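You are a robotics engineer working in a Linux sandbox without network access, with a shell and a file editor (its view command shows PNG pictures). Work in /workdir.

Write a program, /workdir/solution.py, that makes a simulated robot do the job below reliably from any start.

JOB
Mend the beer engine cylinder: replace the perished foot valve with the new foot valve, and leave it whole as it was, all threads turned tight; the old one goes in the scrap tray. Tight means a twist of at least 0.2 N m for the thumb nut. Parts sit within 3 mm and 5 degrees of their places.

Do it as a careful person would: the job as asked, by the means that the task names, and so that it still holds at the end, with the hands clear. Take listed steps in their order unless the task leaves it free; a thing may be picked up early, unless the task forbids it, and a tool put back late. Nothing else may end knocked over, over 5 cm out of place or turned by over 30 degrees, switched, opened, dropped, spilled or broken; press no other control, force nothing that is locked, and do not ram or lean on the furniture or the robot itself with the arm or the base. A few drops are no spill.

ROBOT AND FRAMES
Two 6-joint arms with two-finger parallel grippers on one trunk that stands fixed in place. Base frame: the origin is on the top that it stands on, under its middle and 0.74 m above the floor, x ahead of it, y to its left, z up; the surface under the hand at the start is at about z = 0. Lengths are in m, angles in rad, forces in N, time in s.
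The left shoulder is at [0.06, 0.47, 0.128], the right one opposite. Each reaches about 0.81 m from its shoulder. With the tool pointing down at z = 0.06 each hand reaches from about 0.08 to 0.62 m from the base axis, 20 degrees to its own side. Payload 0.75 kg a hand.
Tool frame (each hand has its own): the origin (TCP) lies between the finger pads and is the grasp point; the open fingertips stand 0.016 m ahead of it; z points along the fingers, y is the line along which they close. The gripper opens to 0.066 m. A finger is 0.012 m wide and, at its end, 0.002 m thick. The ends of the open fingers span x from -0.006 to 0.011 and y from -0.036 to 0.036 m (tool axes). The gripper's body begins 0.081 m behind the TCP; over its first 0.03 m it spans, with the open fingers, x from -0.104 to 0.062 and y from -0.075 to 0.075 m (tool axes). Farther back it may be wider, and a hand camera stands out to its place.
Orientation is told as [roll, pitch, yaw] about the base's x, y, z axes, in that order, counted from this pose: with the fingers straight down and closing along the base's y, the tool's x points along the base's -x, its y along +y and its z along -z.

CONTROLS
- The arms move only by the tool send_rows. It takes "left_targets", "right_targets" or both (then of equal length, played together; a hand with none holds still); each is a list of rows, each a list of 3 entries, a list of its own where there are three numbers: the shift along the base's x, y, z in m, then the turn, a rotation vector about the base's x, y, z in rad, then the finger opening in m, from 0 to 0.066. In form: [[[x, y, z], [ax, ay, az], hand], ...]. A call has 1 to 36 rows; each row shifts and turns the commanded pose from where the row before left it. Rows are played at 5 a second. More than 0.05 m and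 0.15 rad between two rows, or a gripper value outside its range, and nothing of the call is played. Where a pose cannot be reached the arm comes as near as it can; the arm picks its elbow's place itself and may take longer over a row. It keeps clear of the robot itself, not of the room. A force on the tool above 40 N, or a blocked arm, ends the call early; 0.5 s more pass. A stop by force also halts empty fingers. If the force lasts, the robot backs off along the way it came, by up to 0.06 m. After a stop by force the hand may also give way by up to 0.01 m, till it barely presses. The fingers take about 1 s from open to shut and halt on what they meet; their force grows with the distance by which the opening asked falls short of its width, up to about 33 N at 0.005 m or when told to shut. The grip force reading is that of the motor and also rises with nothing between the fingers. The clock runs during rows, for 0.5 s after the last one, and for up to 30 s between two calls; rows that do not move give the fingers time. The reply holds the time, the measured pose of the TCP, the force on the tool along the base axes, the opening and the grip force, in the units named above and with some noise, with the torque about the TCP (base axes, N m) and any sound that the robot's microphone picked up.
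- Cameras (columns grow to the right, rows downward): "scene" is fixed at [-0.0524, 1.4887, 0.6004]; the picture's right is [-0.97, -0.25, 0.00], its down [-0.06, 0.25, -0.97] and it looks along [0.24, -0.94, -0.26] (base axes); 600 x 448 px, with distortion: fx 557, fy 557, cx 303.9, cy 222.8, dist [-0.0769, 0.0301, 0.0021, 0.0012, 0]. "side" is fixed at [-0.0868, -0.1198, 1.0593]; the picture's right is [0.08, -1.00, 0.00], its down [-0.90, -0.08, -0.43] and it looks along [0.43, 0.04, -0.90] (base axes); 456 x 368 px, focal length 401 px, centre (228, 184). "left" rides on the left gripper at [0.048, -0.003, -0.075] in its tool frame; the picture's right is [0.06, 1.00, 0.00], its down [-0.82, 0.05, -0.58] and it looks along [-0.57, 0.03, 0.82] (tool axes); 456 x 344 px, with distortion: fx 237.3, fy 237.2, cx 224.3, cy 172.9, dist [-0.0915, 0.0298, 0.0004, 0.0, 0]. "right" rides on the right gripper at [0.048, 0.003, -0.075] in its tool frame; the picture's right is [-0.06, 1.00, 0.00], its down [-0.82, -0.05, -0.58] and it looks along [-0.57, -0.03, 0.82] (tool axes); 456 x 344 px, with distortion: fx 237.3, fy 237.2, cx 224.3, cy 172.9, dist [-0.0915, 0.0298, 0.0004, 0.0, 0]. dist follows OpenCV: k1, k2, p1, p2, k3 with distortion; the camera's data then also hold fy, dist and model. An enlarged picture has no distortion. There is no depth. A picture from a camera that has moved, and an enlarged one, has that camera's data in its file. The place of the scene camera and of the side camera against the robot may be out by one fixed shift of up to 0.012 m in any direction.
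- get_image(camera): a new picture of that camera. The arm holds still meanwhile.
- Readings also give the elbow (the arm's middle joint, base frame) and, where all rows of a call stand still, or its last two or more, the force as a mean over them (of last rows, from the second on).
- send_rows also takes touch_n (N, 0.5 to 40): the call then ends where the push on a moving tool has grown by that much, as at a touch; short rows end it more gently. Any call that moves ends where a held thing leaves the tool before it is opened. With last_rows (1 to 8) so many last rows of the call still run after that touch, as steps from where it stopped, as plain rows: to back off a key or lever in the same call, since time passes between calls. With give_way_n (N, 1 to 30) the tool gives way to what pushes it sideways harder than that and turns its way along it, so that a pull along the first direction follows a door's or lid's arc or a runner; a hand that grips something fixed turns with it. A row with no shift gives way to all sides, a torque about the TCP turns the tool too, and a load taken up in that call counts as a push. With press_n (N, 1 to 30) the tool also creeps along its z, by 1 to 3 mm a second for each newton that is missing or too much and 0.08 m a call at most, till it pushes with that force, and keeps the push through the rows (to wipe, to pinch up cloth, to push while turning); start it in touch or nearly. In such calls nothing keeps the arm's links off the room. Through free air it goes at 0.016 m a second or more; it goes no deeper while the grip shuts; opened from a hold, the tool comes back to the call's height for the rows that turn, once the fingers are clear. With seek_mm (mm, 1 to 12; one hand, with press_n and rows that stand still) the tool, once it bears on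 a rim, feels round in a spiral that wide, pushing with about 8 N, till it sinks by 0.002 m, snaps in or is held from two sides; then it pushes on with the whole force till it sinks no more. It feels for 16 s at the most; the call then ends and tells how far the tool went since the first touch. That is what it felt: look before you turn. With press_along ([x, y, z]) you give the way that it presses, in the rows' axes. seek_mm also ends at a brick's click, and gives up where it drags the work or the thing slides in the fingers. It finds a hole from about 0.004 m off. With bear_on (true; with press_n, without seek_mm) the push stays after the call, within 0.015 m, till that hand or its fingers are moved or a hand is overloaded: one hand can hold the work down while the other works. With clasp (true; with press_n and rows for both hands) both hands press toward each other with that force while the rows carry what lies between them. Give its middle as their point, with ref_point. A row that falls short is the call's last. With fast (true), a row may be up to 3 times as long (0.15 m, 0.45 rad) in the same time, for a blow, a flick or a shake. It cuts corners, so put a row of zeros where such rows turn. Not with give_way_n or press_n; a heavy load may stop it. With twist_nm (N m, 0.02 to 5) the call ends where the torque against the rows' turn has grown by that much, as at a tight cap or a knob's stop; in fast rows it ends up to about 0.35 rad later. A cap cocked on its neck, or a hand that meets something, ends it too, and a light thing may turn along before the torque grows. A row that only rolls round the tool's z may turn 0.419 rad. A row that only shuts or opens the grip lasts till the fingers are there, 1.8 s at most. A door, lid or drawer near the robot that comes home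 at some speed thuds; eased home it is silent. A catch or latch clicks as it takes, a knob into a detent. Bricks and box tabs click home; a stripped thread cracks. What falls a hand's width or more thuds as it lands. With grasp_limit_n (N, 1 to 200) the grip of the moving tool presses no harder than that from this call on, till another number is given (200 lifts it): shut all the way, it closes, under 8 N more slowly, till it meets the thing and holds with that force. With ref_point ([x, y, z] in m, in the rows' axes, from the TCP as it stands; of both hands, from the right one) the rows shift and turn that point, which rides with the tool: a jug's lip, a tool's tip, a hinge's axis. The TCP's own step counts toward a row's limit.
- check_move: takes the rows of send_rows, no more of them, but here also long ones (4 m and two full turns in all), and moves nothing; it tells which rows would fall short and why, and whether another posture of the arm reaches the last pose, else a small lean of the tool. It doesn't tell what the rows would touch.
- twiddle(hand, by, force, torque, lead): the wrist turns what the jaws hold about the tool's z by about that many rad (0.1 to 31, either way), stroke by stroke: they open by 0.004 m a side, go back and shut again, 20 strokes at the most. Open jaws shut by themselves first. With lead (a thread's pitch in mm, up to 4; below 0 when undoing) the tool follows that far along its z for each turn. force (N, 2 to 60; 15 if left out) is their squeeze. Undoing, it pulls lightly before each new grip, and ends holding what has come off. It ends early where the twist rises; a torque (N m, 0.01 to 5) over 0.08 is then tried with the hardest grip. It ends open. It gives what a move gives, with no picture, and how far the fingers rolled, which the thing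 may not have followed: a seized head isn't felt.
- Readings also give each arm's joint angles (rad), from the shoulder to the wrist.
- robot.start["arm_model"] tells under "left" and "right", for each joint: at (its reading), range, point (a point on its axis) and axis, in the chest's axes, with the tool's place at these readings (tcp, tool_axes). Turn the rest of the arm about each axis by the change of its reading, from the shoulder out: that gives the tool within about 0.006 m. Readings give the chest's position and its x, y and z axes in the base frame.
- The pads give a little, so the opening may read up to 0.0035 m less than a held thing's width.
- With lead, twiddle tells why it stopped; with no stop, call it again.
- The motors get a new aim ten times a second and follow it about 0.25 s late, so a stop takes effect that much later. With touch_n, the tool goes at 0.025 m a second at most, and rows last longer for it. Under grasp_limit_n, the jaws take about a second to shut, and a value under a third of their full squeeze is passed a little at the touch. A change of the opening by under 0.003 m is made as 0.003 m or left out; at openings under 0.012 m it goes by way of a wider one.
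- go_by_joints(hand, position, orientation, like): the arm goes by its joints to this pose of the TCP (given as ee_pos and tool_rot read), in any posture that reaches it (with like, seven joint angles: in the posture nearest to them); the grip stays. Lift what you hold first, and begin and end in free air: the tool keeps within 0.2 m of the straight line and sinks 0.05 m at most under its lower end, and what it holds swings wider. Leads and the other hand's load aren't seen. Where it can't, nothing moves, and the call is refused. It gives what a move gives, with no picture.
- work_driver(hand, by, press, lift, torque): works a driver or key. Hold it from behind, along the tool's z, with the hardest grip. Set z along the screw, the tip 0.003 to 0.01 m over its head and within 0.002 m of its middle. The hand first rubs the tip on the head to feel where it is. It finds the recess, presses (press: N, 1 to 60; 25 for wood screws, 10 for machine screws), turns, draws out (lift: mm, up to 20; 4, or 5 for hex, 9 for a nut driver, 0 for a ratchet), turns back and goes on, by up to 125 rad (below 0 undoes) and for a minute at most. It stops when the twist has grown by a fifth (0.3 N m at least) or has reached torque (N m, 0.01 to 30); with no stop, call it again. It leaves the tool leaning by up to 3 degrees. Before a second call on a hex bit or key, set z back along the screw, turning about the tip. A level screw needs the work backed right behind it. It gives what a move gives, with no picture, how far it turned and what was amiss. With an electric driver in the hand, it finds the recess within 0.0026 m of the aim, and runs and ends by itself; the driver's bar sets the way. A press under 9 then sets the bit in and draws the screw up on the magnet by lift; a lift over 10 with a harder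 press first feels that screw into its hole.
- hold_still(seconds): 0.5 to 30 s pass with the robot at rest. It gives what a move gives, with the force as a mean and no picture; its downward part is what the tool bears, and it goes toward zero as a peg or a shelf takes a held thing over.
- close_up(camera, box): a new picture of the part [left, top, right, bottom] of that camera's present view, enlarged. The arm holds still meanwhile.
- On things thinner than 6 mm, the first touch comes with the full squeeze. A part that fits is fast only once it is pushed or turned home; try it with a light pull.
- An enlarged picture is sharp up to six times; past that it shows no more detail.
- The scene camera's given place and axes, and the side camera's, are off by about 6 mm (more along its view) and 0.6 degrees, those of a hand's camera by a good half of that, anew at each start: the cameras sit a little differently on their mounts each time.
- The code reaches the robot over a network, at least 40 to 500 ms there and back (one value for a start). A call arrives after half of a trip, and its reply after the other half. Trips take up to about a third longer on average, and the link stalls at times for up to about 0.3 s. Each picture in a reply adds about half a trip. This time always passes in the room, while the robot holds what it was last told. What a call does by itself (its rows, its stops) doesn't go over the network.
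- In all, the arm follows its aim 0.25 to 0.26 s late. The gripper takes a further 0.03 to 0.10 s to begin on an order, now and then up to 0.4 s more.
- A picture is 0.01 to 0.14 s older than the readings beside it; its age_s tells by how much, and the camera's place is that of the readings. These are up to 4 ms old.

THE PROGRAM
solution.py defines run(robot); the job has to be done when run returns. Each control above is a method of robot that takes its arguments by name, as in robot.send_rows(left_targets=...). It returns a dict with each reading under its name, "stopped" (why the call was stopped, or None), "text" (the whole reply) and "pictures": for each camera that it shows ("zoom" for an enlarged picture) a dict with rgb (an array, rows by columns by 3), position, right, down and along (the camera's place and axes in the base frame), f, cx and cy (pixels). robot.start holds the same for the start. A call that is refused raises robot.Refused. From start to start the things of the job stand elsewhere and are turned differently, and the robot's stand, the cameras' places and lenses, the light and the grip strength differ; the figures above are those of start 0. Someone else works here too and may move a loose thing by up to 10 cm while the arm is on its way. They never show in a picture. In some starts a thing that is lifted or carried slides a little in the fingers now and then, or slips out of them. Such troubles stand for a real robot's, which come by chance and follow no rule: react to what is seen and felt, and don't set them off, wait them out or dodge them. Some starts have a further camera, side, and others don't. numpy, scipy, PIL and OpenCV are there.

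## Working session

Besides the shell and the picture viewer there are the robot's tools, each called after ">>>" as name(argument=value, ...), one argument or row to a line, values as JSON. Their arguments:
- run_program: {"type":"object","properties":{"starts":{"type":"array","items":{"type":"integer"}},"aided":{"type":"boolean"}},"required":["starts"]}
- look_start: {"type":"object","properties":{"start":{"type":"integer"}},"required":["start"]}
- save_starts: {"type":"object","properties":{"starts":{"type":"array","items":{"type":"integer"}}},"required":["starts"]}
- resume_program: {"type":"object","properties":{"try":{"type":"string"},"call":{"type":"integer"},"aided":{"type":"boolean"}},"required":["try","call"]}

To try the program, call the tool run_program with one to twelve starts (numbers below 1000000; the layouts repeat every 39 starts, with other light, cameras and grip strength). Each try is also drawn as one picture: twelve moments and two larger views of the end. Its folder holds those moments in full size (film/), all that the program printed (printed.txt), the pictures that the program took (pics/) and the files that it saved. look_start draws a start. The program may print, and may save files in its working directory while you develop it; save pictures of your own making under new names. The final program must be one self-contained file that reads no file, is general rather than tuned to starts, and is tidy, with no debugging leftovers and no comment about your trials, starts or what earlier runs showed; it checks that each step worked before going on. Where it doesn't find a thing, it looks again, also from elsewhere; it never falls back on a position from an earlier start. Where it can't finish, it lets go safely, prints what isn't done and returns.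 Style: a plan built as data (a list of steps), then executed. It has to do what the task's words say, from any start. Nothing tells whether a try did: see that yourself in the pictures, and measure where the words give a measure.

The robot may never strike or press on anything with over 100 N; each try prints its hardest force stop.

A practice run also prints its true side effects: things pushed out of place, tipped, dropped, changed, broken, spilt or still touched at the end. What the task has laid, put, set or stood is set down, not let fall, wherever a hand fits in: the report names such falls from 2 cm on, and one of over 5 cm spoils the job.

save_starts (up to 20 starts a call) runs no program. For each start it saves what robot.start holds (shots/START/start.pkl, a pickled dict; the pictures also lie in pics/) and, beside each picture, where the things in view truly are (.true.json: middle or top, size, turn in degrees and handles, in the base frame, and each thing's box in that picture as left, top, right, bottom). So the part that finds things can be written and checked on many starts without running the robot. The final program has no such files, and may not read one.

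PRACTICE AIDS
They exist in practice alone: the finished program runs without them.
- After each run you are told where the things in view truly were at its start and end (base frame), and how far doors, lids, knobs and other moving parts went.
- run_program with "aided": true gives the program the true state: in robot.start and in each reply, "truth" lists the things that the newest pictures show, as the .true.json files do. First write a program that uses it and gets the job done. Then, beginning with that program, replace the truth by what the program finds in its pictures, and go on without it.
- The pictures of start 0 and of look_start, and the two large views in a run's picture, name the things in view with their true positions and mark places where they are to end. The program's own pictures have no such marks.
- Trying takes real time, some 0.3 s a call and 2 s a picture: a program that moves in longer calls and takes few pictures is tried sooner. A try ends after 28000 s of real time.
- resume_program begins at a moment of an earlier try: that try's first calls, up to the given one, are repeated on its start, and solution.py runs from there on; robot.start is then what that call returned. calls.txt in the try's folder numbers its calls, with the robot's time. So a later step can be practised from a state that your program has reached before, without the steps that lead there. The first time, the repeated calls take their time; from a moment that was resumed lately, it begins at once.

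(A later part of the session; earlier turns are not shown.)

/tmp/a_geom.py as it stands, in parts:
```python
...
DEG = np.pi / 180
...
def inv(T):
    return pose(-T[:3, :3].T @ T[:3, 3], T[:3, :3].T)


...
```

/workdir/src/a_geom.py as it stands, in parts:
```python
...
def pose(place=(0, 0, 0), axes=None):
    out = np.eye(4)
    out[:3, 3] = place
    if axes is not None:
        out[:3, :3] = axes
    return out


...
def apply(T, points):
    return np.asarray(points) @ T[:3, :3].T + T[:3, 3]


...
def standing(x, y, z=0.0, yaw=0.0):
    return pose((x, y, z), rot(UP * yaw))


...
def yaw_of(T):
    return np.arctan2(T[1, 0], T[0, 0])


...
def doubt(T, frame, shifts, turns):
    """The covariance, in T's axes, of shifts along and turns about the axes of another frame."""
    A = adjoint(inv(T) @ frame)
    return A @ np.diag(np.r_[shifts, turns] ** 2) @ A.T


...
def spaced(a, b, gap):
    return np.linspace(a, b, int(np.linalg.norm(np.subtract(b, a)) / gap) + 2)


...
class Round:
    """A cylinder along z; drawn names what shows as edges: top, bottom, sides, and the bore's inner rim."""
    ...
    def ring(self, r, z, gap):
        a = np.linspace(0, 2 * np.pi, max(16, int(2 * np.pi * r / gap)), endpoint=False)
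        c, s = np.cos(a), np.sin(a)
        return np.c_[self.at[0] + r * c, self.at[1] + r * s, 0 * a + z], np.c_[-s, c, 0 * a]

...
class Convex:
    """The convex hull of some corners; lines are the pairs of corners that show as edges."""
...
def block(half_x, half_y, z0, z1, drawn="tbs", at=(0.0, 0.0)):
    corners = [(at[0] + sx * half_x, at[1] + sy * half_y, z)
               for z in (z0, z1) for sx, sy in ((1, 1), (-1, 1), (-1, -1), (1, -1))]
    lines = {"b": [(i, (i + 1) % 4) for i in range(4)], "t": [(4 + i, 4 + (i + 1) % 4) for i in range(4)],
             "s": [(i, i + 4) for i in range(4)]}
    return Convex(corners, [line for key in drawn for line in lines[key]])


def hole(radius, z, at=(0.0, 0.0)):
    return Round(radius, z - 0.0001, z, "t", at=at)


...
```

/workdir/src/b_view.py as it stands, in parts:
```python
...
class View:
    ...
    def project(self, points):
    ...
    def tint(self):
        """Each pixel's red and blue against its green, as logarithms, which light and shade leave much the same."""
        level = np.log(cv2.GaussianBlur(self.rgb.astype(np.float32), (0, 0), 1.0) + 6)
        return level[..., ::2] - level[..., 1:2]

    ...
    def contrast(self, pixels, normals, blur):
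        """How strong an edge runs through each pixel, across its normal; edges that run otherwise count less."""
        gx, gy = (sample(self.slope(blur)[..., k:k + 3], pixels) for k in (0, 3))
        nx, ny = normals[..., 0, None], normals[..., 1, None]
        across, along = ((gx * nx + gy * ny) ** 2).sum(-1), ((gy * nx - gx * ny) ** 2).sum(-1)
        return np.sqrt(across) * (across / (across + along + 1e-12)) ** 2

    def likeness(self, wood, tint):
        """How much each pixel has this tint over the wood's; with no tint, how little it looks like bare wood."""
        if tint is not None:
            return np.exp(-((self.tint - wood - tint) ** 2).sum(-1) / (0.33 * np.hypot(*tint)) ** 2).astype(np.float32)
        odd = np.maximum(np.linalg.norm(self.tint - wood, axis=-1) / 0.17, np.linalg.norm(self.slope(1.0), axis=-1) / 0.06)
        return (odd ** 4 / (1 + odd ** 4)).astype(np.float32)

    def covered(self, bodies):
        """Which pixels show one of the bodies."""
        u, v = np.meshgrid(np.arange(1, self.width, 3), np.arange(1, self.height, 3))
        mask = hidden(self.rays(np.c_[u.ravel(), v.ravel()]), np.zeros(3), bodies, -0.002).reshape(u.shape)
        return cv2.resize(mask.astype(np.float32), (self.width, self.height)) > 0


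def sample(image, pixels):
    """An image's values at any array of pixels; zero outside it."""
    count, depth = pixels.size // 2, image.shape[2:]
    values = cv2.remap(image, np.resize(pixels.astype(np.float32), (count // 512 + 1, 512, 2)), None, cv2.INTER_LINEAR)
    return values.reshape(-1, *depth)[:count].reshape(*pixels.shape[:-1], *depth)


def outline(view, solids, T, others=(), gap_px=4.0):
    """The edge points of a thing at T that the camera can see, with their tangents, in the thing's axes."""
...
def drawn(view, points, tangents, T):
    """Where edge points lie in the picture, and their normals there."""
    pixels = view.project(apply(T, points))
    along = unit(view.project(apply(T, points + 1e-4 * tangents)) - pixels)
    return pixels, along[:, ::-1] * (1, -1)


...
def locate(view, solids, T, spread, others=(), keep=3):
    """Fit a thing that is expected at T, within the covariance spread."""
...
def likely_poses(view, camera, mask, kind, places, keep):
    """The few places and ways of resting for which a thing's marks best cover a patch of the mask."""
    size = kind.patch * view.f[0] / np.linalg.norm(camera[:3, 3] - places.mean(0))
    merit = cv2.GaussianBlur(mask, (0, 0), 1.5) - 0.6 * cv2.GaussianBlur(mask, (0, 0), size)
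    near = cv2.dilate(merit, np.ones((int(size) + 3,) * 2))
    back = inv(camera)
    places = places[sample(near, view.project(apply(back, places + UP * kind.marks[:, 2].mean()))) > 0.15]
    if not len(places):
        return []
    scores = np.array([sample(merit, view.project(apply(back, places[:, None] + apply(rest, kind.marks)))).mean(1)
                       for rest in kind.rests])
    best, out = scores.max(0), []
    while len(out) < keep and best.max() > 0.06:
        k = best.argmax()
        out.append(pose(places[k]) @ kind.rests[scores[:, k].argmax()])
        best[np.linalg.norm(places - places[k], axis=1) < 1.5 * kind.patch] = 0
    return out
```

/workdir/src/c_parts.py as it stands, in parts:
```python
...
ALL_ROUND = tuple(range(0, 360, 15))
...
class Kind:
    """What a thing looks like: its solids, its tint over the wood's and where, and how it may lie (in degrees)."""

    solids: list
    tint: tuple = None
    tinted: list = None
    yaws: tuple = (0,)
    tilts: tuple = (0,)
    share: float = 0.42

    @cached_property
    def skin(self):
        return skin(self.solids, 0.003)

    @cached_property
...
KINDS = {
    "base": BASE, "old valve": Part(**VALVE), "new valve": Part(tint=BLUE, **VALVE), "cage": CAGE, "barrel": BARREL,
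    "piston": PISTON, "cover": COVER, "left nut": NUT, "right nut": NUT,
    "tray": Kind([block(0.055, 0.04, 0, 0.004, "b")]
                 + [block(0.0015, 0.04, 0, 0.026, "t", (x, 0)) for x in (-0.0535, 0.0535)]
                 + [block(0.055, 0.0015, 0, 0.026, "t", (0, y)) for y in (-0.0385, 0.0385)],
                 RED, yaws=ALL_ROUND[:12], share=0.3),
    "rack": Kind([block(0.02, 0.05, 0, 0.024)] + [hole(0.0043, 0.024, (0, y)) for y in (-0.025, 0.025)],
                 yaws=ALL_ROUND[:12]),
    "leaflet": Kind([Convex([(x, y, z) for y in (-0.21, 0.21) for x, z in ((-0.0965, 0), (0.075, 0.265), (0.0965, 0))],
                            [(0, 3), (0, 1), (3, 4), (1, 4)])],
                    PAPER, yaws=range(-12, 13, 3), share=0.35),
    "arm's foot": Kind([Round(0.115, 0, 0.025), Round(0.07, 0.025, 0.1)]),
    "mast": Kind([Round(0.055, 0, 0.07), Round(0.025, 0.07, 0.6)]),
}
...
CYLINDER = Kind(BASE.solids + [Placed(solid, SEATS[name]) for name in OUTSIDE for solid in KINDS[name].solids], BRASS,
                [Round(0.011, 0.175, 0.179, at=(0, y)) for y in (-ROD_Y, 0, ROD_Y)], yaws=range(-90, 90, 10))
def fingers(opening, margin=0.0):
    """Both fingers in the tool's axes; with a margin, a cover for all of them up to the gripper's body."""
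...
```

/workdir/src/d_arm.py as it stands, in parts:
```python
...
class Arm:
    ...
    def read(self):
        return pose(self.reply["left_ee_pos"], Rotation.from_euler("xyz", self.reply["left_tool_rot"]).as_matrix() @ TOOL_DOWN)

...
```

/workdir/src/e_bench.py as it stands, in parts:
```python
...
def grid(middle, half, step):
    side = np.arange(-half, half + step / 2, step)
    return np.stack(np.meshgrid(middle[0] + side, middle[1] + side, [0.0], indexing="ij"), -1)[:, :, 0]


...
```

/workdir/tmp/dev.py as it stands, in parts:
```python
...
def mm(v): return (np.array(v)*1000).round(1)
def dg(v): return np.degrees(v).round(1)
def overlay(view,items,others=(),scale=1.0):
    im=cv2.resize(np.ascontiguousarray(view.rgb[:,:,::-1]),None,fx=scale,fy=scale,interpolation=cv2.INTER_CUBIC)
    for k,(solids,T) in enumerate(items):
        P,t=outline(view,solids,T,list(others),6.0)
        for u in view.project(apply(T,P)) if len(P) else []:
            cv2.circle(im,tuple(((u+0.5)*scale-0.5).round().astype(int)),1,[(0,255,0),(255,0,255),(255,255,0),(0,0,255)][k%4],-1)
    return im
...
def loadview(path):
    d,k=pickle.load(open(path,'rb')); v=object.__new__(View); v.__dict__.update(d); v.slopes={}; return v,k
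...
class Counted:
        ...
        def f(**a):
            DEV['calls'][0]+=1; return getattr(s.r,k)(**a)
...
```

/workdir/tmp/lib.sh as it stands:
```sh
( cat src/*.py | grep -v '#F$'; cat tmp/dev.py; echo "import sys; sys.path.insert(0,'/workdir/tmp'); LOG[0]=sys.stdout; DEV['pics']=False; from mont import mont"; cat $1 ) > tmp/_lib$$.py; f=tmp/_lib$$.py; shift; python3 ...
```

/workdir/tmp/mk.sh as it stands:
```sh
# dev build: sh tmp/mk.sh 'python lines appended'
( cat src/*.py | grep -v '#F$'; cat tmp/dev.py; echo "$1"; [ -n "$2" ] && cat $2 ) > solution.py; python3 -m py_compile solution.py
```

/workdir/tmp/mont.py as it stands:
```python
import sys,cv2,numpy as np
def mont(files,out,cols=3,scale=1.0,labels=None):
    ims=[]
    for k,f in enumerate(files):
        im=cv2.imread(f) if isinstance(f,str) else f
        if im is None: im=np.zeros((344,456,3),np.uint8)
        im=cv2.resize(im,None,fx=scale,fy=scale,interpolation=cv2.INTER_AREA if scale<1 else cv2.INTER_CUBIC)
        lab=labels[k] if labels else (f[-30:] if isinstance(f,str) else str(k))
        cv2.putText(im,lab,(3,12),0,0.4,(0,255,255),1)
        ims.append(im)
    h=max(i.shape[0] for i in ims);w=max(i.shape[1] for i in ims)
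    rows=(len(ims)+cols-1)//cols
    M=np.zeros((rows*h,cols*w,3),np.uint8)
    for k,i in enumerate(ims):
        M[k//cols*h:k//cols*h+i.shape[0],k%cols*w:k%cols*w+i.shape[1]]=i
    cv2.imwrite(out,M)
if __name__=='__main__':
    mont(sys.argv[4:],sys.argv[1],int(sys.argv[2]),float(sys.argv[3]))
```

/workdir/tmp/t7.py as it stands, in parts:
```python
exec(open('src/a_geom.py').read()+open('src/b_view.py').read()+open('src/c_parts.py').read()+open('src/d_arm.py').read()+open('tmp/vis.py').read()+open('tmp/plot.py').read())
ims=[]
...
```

View /workdir/tmp/m.png

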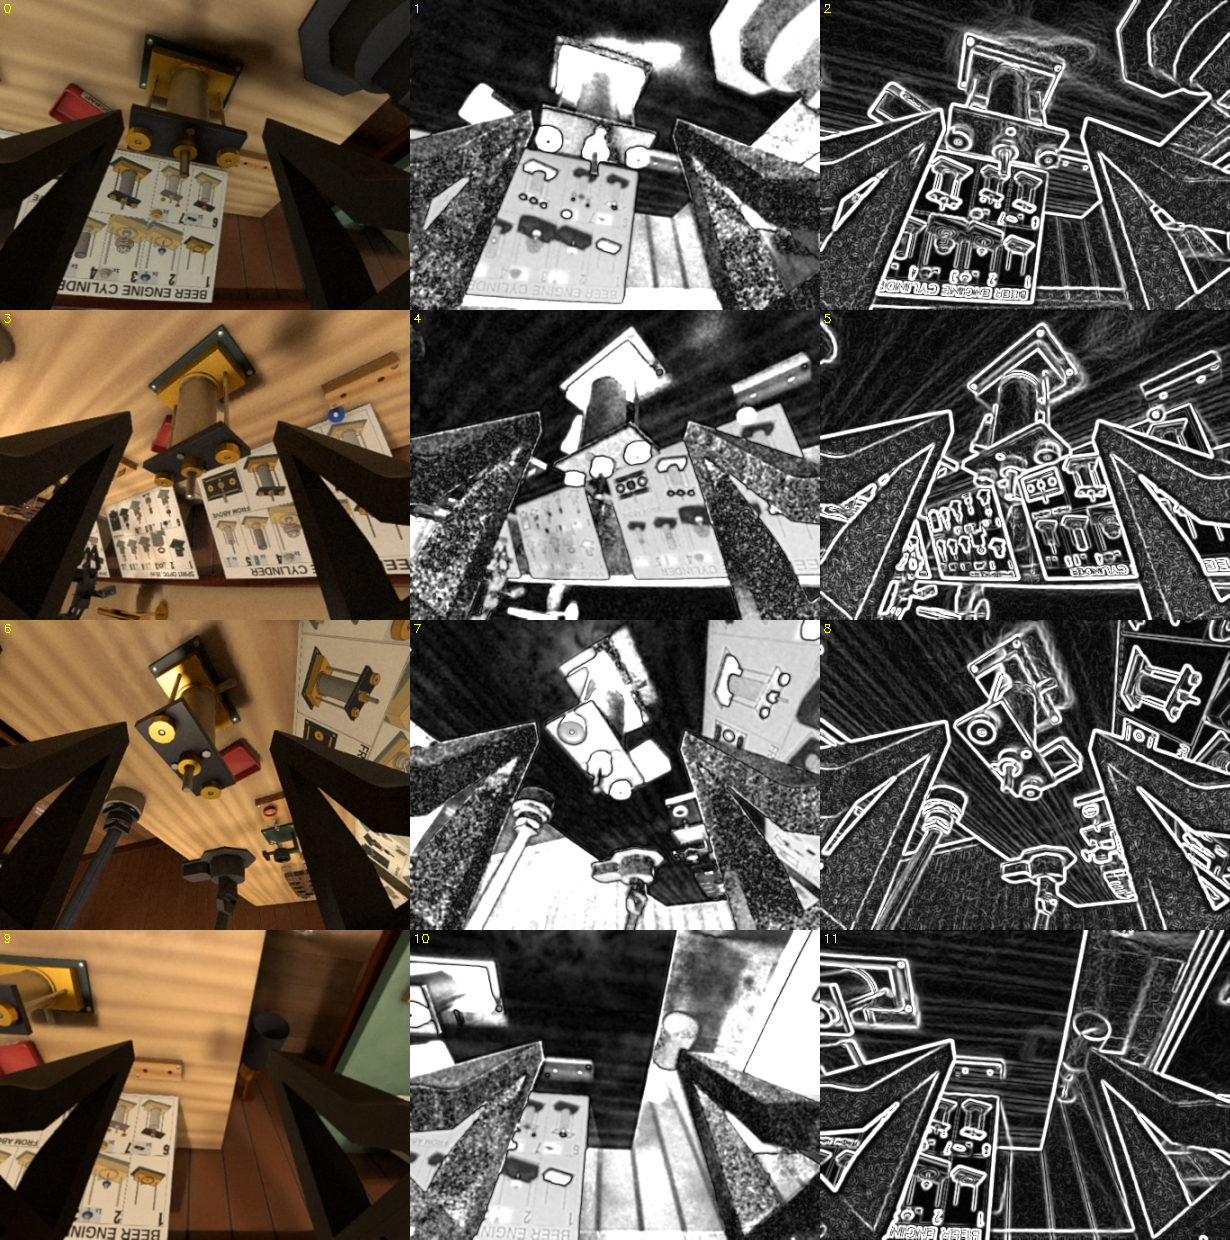

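```bash
cd /workdir && sed -i 's|np.linalg.norm(self.slope(1.0), axis=-1) / 0.06)|np.linalg.norm(self.slope(1.0), axis=-1) / 0.13)|' src/b_view.py && sh tmp/mk.sh 'LAST=1' && echo ok
```

```text
ok
```

>>> run_program(
  starts=[0],
)

```text
start 0: the program ran to its end; ended at 43 s after 27 calls; force stops 0; side effects: none; picture: runs/020_start0/film.png
truly, at the start (base frame, m): foot valve middle [0.47, 0.219, 0.017], turned 52.0 degrees; steel barrel middle [0.3, 0.162, 0.097], turned -94.0 degrees; piston middle [0.3, 0.161, 0.136], turned -94.0 degrees; top cover middle [0.3, 0.162, 0.165], turned -94.0 degrees; thumb nut middle [0.304, 0.211, 0.172], turned -94.0 degrees; thumb nut middle [0.296, 0.112, 0.172], turned -94.0 degrees; scrap tray top [0.414, 0.114, 0.004], turned 49.0 degrees; tasting glass middle [0.285, -0.645, 0.035], turned 86.0 degrees; tasting glass middle [0.373, -0.652, 0.035], turned 86.0 degrees; tasting glass middle [0.197, -0.638, 0.035], turned 86.0 degrees; valve spindle middle [0.344, -0.243, 0.043], turned 86.0 degrees; coil spring middle [0.286, -0.239, 0.037], turned 86.0 degrees; leaflet middle [0.577, -0.382, 0.133], turned -94.0 degrees; red miniature middle [0.365, -0.736, 0.053], turned -94.0 degrees; scrap tray middle [0.414, 0.114, 0.013], turned 49.0 degrees; sealing ring middle [0.29, -0.181, 0.033], turned 86.0 degrees
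truly, at the end (base frame, m): foot valve middle [0.47, 0.219, 0.017], turned 52.0 degrees; steel barrel middle [0.3, 0.162, 0.097], turned -94.0 degrees; piston middle [0.3, 0.161, 0.136], turned -94.0 degrees; top cover middle [0.3, 0.162, 0.165], turned -94.0 degrees; thumb nut middle [0.304, 0.211, 0.172], turned -94.0 degrees; thumb nut middle [0.296, 0.112, 0.172], turned -94.0 degrees; scrap tray top [0.414, 0.114, 0.004], turned 49.0 degrees; scrap tray middle [0.414, 0.114, 0.013], turned 49.0 degrees; sealing ring middle [0.29, -0.181, 0.033], turned 86.0 degrees; tasting glass middle [0.285, -0.645, 0.035], turned 86.0 degrees; measure badge middle [0.348, -0.187, 0.022], turned -94.0 degrees; tasting glass middle [0.373, -0.652, 0.035], turned 86.0 degrees; tasting glass middle [0.197, -0.638, 0.035], turned 86.0 degrees; coil spring middle [0.286, -0.239, 0.037], turned 86.0 degrees; valve spindle middle [0.344, -0.243, 0.043], turned 86.0 degrees; leaflet middle [0.577, -0.382, 0.133], turned -94.0 degrees
```

```bash
cd /workdir/runs/020_start0 && cat log.txt printed.txt | cut -c1-170; cd ../..; python3 tmp/mont.py tmp/m.png 4 0.75 runs/020_start0/0*.jpg
```

```text
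STEP 0 find the things t=0 call 0 cpu 1
  [001_sight] share 0.75 n 415 d [ 8.8 -1.1 -6.2] [ 0.3 -0.  -0.6] 
  [002_sight] share 0.79 n 620 d [ 1.4  6.  -0.6] [ 0.1  0.3 -0.1] 
  [003_sight] share 0.79 n 685 d [ 0.3 -4.4 -0.3] [-0.2  0.7  0.1] 
  [004_sight] share 0.74 n 676 d [0.1 0.1 1. ] [ 0.1 -0.  -0.1] 
  [005_sight] share 0.78 n 684 d [-0.4 -0.2 -0.9] [ 0.2 -0.   0.1] 
  [006_leaflet] share 0.53 n 81 d [10.   1.8  4.6] [ 1.2 -2.3 -0. ] at [ 230.2 -240.2    4.6] tilt 2.6 yaw 12.0
  [007_tray] share 0.09 n 342 d [-1.   0.7 -0.1] [-0.3 -0.4  4.9] at [167.9  23.4  -0.1] tilt 0.5 yaw 4.9
  [008_tray] share 0.51 n 184 d [-11.5  18.2  -2.3] [-0.1 -1.7 -5.6] at [119.9 -40.7  -2.3] tilt 1.7 yaw 54.4
  [009_new_valve] share 0.78 n 132 d [ 0.3 -2.2 -0.4] [-0.4 -0.3  0. ] at [165.2  69.8  -0.4] tilt 0.5 yaw 0.0
  [010_glance]
  [011_rack] share 0.15 n 243 d [-1.2 -0.2 -0.5] [-1.2  0.  -1.2] at [130.8 425.8  -0.5] tilt 1.2 yaw 148.8
  [012_rack] share 0.26 n 194 d [-0.4 -7.1 -0.2] [-0.  -0.1  0.3] at [446.6 265.9  -0.2] tilt 0.1 yaw 0.3
  [013_rack] share 0.27 n 204 d [ 1.2 -2.8  0.4] [ 0.  -0.5 -0.2] at [ 64.2 393.2   0.4] tilt 0.5 yaw 89.8
  [014_glance]
  [015_rack] share 0.49 n 164 d [ -6.5 -11.9   1.2] [-0.6 -2.3 -0.8] at [   8.5 -371.9    1.2] tilt 2.4 yaw -0.8
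  [016_glance]
  [017_glance]
  [018_fingers] share 0.96 n 168 d [-0.5  0.1 -0.5] [ 0.1 -0.   0. ] 
STEP 1 stand the new valve upright t=43 call 27 cpu 18
```

View /workdir/tmp/m.png

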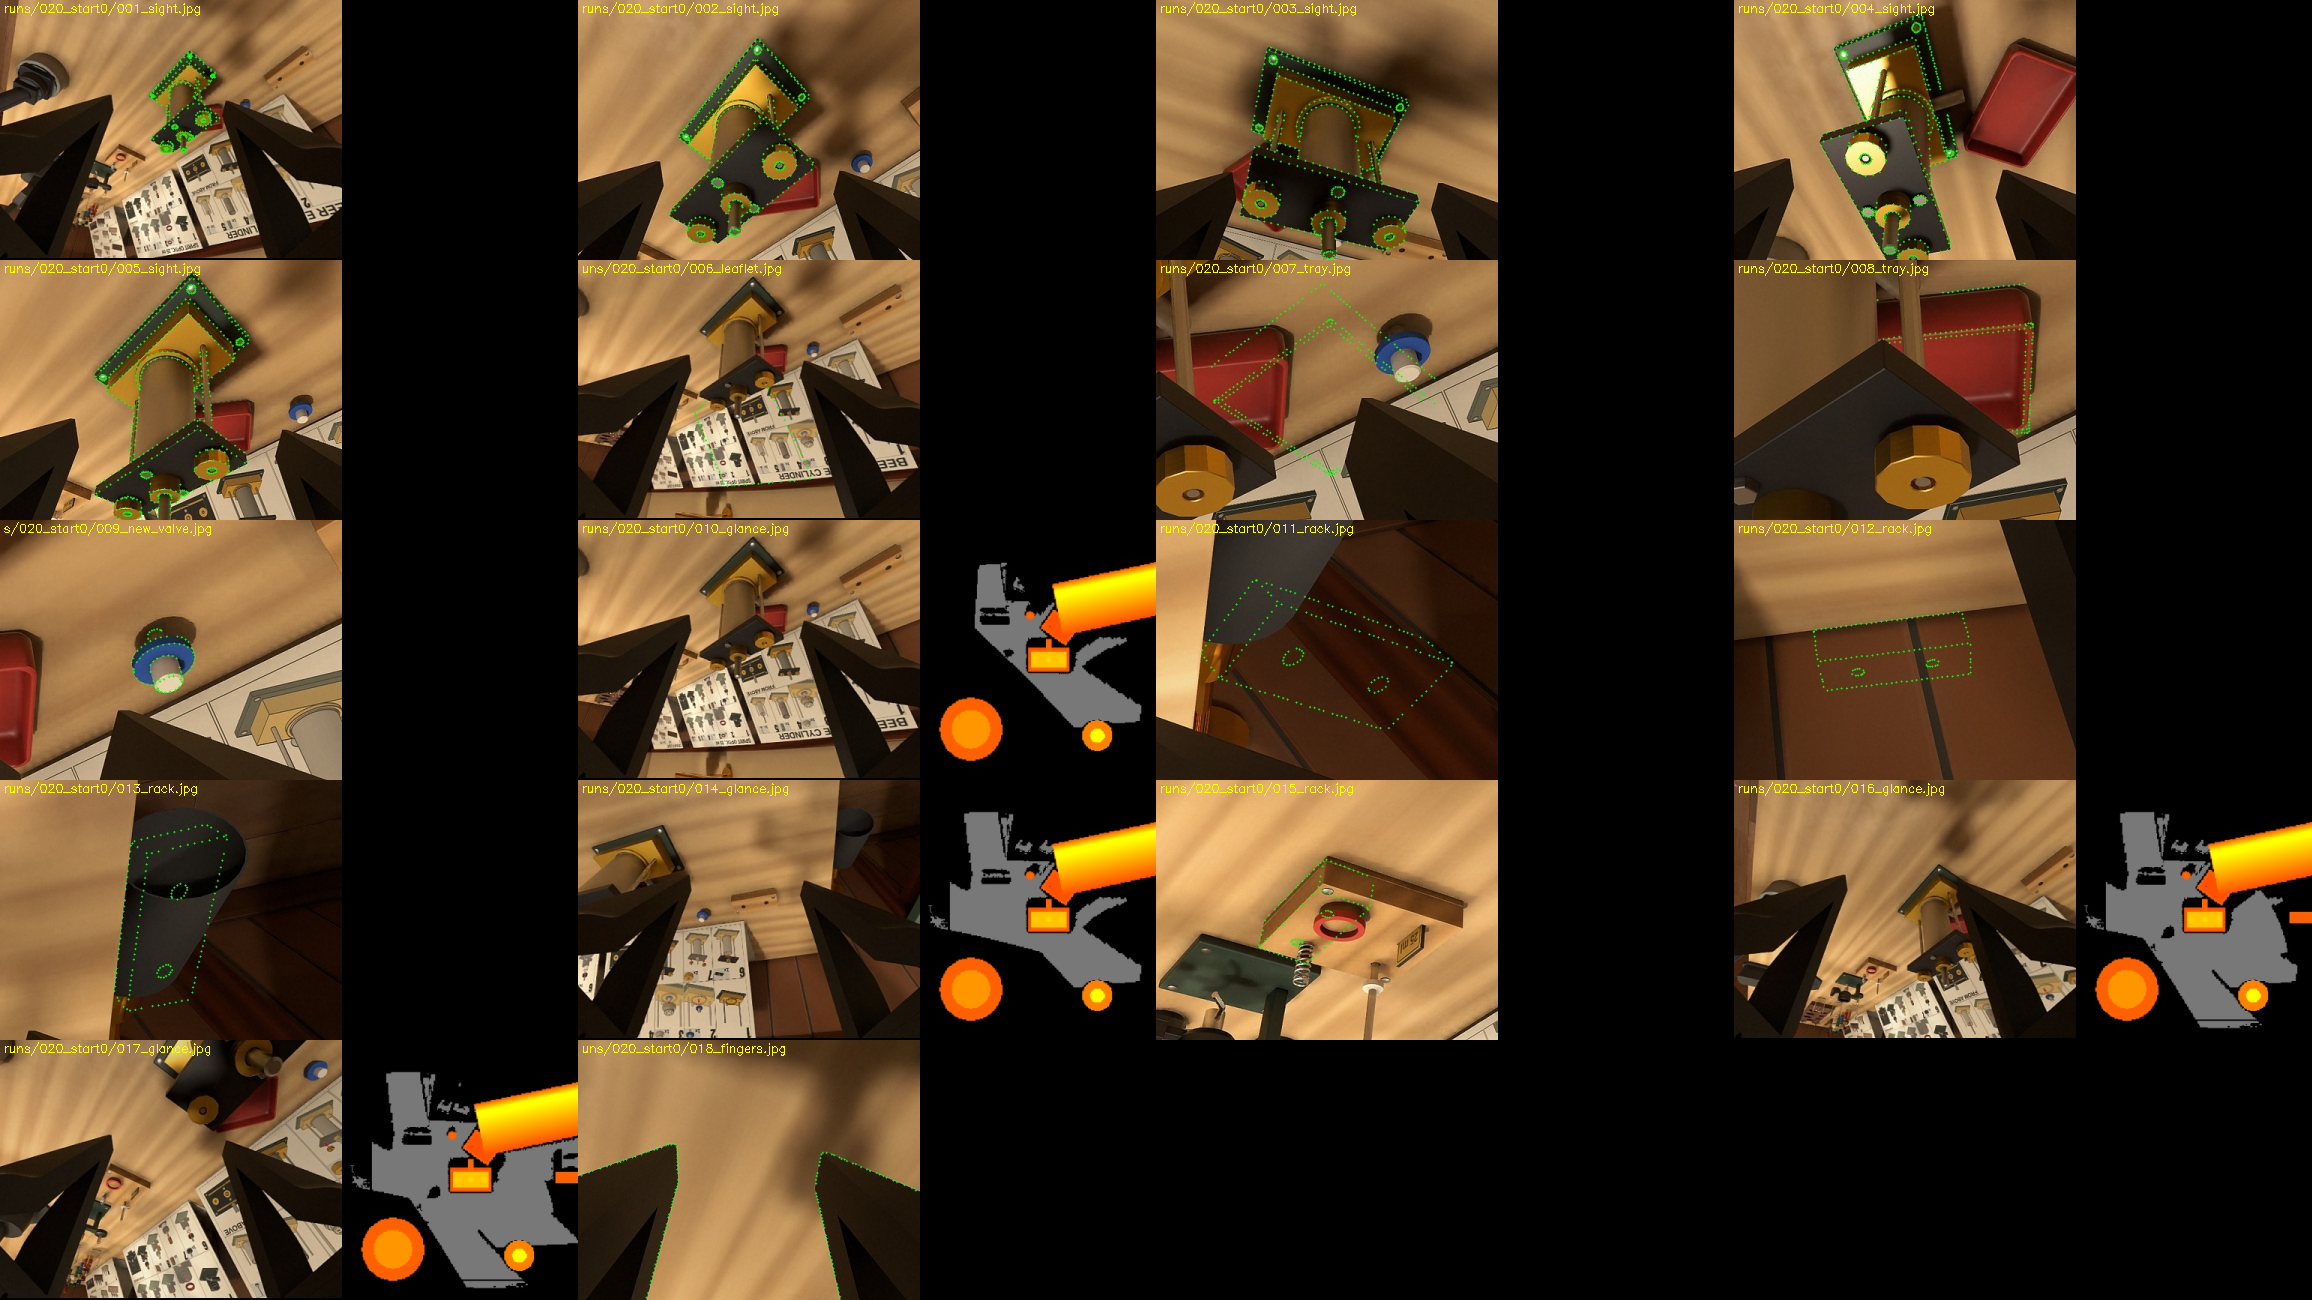

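```bash
cd /workdir && python3 - <<'E'
p='src/c_parts.py'; s=open(p).read()
s=s.replace('''    """What a thing looks like: its solids, its tint over the wood's and where, and how it may lie (in degrees)."""

    solids: list
    tint: tuple = None
    tinted: list = None
''','''    """What a thing looks like: its solids, its tint over the wood's, where that is and isn't, and how it may lie."""

    solids: list
    tint: tuple = None
    tinted: list = None
    beside: np.ndarray = None
''')
s=s.replace('''    "leaflet": Kind([Convex([(x, y, z) for y in (-0.21, 0.21) for x, z in ((-0.0965, 0), (0.075, 0.265), (0.0965, 0))],
                            [(0, 3), (0, 1), (3, 4), (1, 4)])],
                    PAPER, yaws=range(-12, 13, 3), share=0.35),''','''    "leaflet": Kind([Convex([(x, y, z) for y in (-0.21, 0.21) for x, z in ((-0.0965, 0), (0.075, 0.265), (0.0965, 0))],
                            [(0, 3), (3, 4), (1, 4)])],
                    PAPER, [Convex([(-0.088, 0.195, 0.013), (0.06, 0.195, 0.242), (-0.088, -0.05, 0.013), (-0.08, 0, 0.013)])],
                    np.vstack([spaced((-0.11, 0.225, 0), end, 0.02) for end in ((-0.11, -0.05, 0), (0.05, 0.225, 0.245))]),
                    yaws=range(-12, 13, 3), share=0.5),''')
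s=s.replace('''    "rack": Kind([block(0.02, 0.05, 0, 0.024)] + [hole(0.0043, 0.024, (0, y)) for y in (-0.025, 0.025)],
                 yaws=ALL_ROUND[:12]),''','''    "rack": Kind([block(0.02, 0.05, 0, 0.024)] + [hole(0.0043, 0.024, (0, y)) for y in (-0.025, 0.025)],
                 beside=Round(0.075, 0, 0).ring(0.075, 0.01, 0.02)[0] * (0.7, 1, 1), yaws=ALL_ROUND[:12]),''')
open(p,'w').write(s)
p='src/b_view.py'; s=open(p).read()
s=s.replace('''    scores = np.array([sample(merit, view.project(apply(back, places[:, None] + apply(rest, kind.marks)))).mean(1)
                       for rest in kind.rests])
''','''
    def mean_of(image, points):
        return np.array([sample(image, view.project(apply(back, places[:, None] + apply(rest, points)))).mean(1)
                         for rest in kind.rests])

    scores = mean_of(merit, kind.marks) - (0 if kind.beside is None else mean_of(mask, kind.beside))
''')
open(p,'w').write(s)
E
cat > tmp/t17.py <<'E'
import json
ims=[]
def truth(k,name):
    for cam in('side','scene','left'):
        try: j=json.load(open(f'shots/{k}/pics/000_{cam}.true.json'))
        except: continue
        for t in (j if isinstance(j,list) else j.get('things',j)):
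            if t['name']==name and t.get('middle',[0,-9])[1]>-0.1: return t
for k in (1,5,11,18,19,21):
    v0,_=loadview(f'runs/019_start{k}/w0.pkl');wood=np.median(v0.tint[:v0.height//4],(0,1))
    v,e=loadview(f'runs/019_start{k}/w5.pkl'); cam=inv(e['base'])@v.T; hand=[(fingers(e['opening'],0.0007),inv(e['mount'])),(CYLINDER.solids,inv(cam))]
    items=[]
    for name,around,half in(('leaflet',(0,0),0.45),('rack',(0.12,0.15),0.12)):
        kind=KINDS[name]; t=time.time(); mask=v.likeness(wood,kind.tint)*~v.covered(hand)
        Ts=likely_poses(v,cam,mask,kind,grid(around,half,max(0.003,kind.radius/20)).reshape(-1,3),3)
        fits=[locate(v,kind.solids,inv(cam)@T,doubt(T,pose(apply(T,kind.middle)),(0.007,0.007,0.0005),(0.003,0.003,0.1)),hand) for T in Ts]
        print(k,name,[(*mm(T[:2,3]).tolist(),float(dg(yaw_of(T)))) for T in Ts[:1]],[(*mm((cam@f.T)[:3,3]).tolist(),float(dg(yaw_of(cam@f.T))),round(f.share,2),f.count) for f in fits],round(time.time()-t,1))
        if name=='leaflet':
            tr=truth(k,name)
            if tr: print('   true',mm(apply(inv(e['W']),tr['middle'])),tr.get('turn'),dg(yaw_of(e['W'])))
        if fits: items.append((kind.solids,fits[0].T)); hand=hand+[items[-1]]
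    ims.append(overlay(v,items))
mont(ims,'tmp/m.png',3,1.3)
E
sh tmp/lib.sh tmp/t17.py
```

```text
1 leaflet [(289.6, -22.4, -12.0)] [(293.4, -53.4, 0.2, -1.6, 0.6, 74), (134.7, 261.6, 0.1, -12.6, 0.2, 90)] 0.9
1 rack [(156.0, 201.0, 0.0)] [(156.6, 198.2, -0.0, -0.1, 0.84, 81), (53.1, 32.9, 0.1, -1.8, 0.35, 53), (148.1, 149.2, -0.0, 160.4, 0.39, 81)] 1.1
5 leaflet [(347.3, 23.8, 6.0)] [(327.8, -4.1, -0.1, -0.3, 0.91, 35), (198.6, 107.7, 0.2, -16.5, 0.2, 87), (128.2, 342.9, 0.1, -1.9, 0.24, 97)] 0.8
5 rack [(165.0, 198.0, 30.0)] [(171.4, 200.8, 0.0, 27.7, 0.41, 77), (36.5, 49.6, -0.0, 0.5, 0.39, 50)] 0.6
11 leaflet [(312.7, 46.9, -9.0)] [(335.7, 32.6, 0.1, -1.0, 0.96, 38), (123.5, 405.8, 0.0, 4.1, 0.14, 91)] 0.5
11 rack [(159.0, 207.0, 0.0)] [(160.3, 198.5, 0.0, -0.4, 0.82, 73), (37.7, 34.8, 0.1, 26.6, 0.35, 35)] 0.6
18 leaflet [(324.2, 0.7, 6.0)] [(322.2, -23.1, -0.1, 3.5, 0.83, 70), (137.6, 282.5, -0.0, -13.7, 0.19, 93)] 0.5
18 rack [(156.0, 204.0, 0.0)] [(157.9, 197.5, -0.0, 0.1, 0.85, 86), (56.5, 27.9, 0.0, -0.3, 0.4, 46), (18.1, 173.4, 0.0, 150.3, 0.19, 40)] 0.7
19 leaflet [(335.8, 46.9, 12.0)] [(342.4, 52.4, 0.0, 15.2, 0.18, 38), (109.2, 351.2, 0.0, -11.8, 0.17, 95)] 0.4
19 rack [(159.0, 207.0, 0.0)] [(159.0, 198.2, 0.0, -0.1, 0.82, 70), (28.8, 49.5, 0.0, 17.6, 0.37, 47)] 0.6
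21 leaflet [(278.0, 46.9, -12.0)] [(281.2, 60.8, -0.1, -13.3, 0.28, 57), (455.7, -13.0, 0.0, 0.4, 0.73, 34), (74.0, 280.0, -0.1, -4.7, 0.21, 106)] 0.6
21 rack [(156.0, 204.0, 0.0)] [(156.8, 196.9, -0.0, 0.1, 0.84, 79), (34.6, 50.6, 0.0, -1.2, 0.34, 49)] 0.8
```

View /workdir/tmp/m.png

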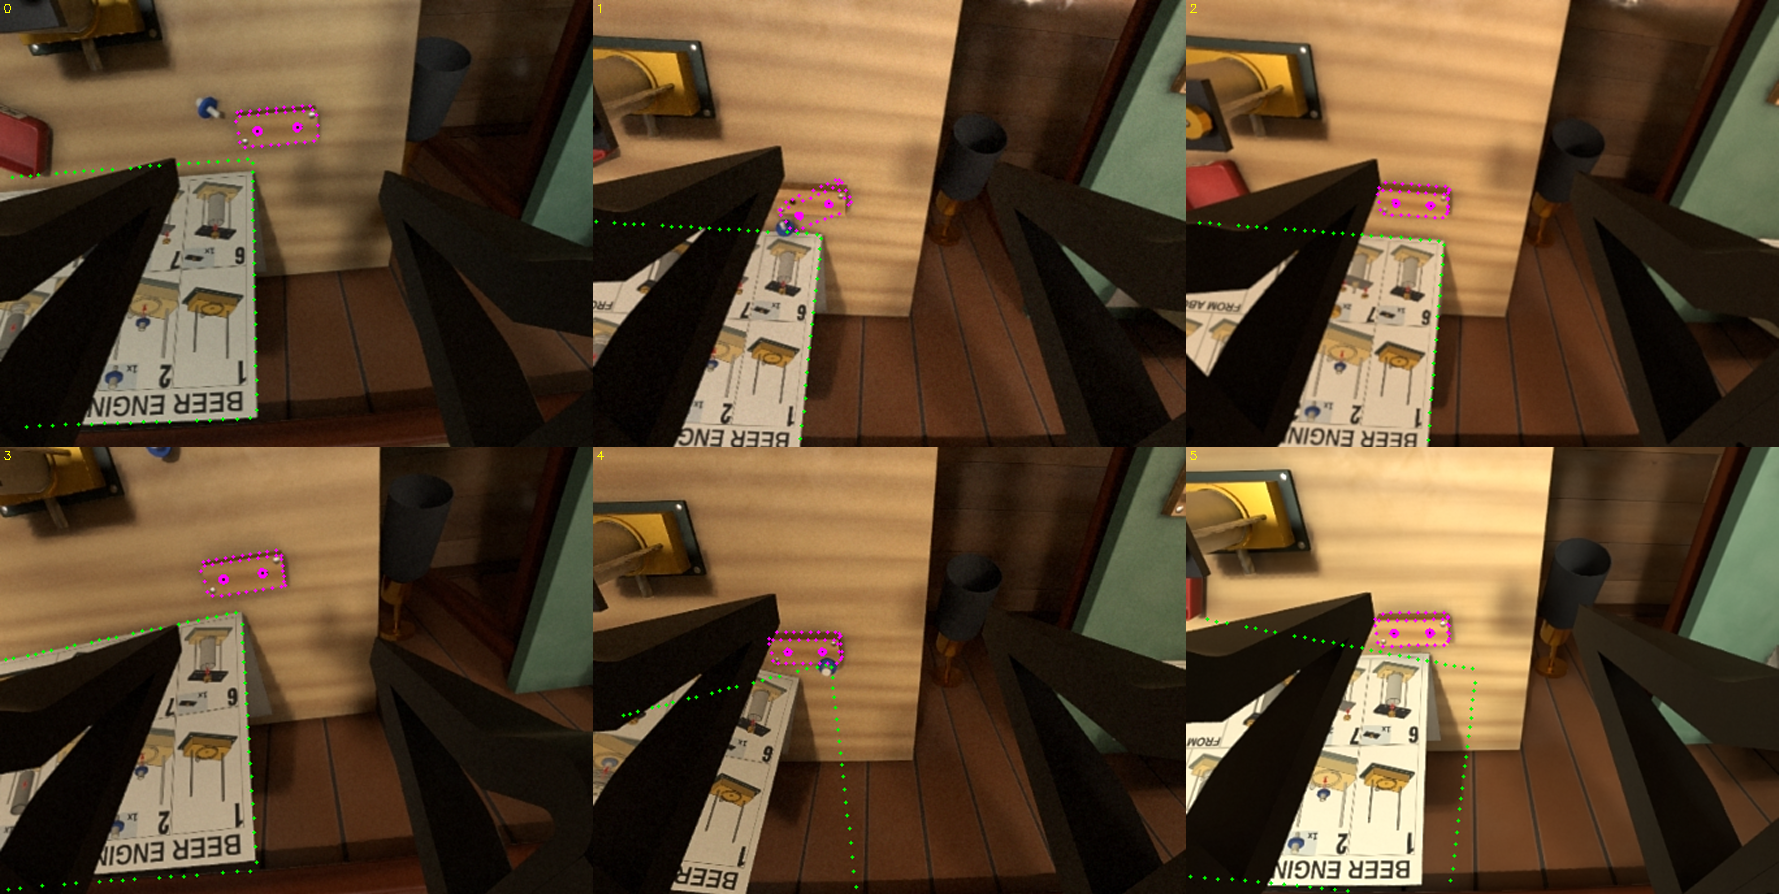

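```bash
cd /workdir && python3 - <<'E'
import json,glob
for k in (1,5,11,18,19,21):
    for f in sorted(glob.glob(f'shots/{k}/pics/*.true.json')):
        j=json.load(open(f))
        for t in (j if isinstance(j,list) else j['things']):
            if 'leaflet' in t['name'] and t.get('middle',[0,-9])[1]>-0.2: print(k,f[-18:],t)
E
```

```text
(no output)
```

```bash
cd /workdir && cat > tmp/t18.py <<'E'
from scipy.optimize import minimize
ims=[]
for k,seed in ((1,(0.30,-0.05,-1)),(18,(0.322,-0.023,3.5)),(11,(0.335,0.033,-1))):
    V=[]
    for w in range(1,7):
        v,e=loadview(f'runs/019_start{k}/w{w}.pkl'); cam=inv(e['base'])@v.T; V.append((v,cam,[(fingers(e['opening'],0.0007),inv(e['mount'])),(CYLINDER.solids,inv(cam))]))
    def solid(p): return [Convex([(x,y,z) for y in(-p[5],p[5]) for x,z in((-0.0965,0),(p[3],p[4]),(0.0965,0))],[(0,3),(3,4),(1,4),(0,1)])]
    def cost(p,blur):
        S=solid(p); T=standing(p[0],p[1],0,p[2]); c=0
        for v,cam,o in V:
            P,t=outline(v,S,inv(cam)@T,o,6)
            if len(P)>3:
                px,n=drawn(v,P,t,inv(cam)@T); s=v.contrast(px,n,blur); c-=(s**2/(s**2+0.08**2)).sum()
        return c
    best=None
    for tx in(0.04,0.06,0.08):
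        p=np.array([seed[0],seed[1],seed[2]*DEG,tx,0.265,0.21])
        for blur,h in((3.0,0.012),(1.3,0.003)):
            r=minimize(cost,p,args=(blur,),method='Nelder-Mead',options=dict(initial_simplex=np.vstack([p,p+np.diag([h,h,3*h,h,h/2,h/2])]),maxfev=220)); p=r.x
        if best is None or r.fun<best[0]: best=(r.fun,p)
    print(k,best); p=best[1]
    for v,cam,o in (V[1],V[4],V[5]): ims.append(overlay(v,[(solid(p),inv(cam)@standing(p[0],p[1],0,p[2]))],o))
mont(ims,'tmp/m.png',3,1)
E
timeout 550 sh tmp/lib.sh tmp/t18.py
```

```text
1 (np.float64(-215.54188899845443), array([ 0.3142, -0.0561, -0.0162,  0.0531,  0.2657,  0.2134]))
18 (np.float64(-226.53739147201867), array([ 0.3211, -0.0225,  0.0589,  0.0523,  0.2664,  0.2133]))
11 (np.float64(-183.7118098901887), array([ 0.3322,  0.033 , -0.0147,  0.0472,  0.2656,  0.2124]))
```

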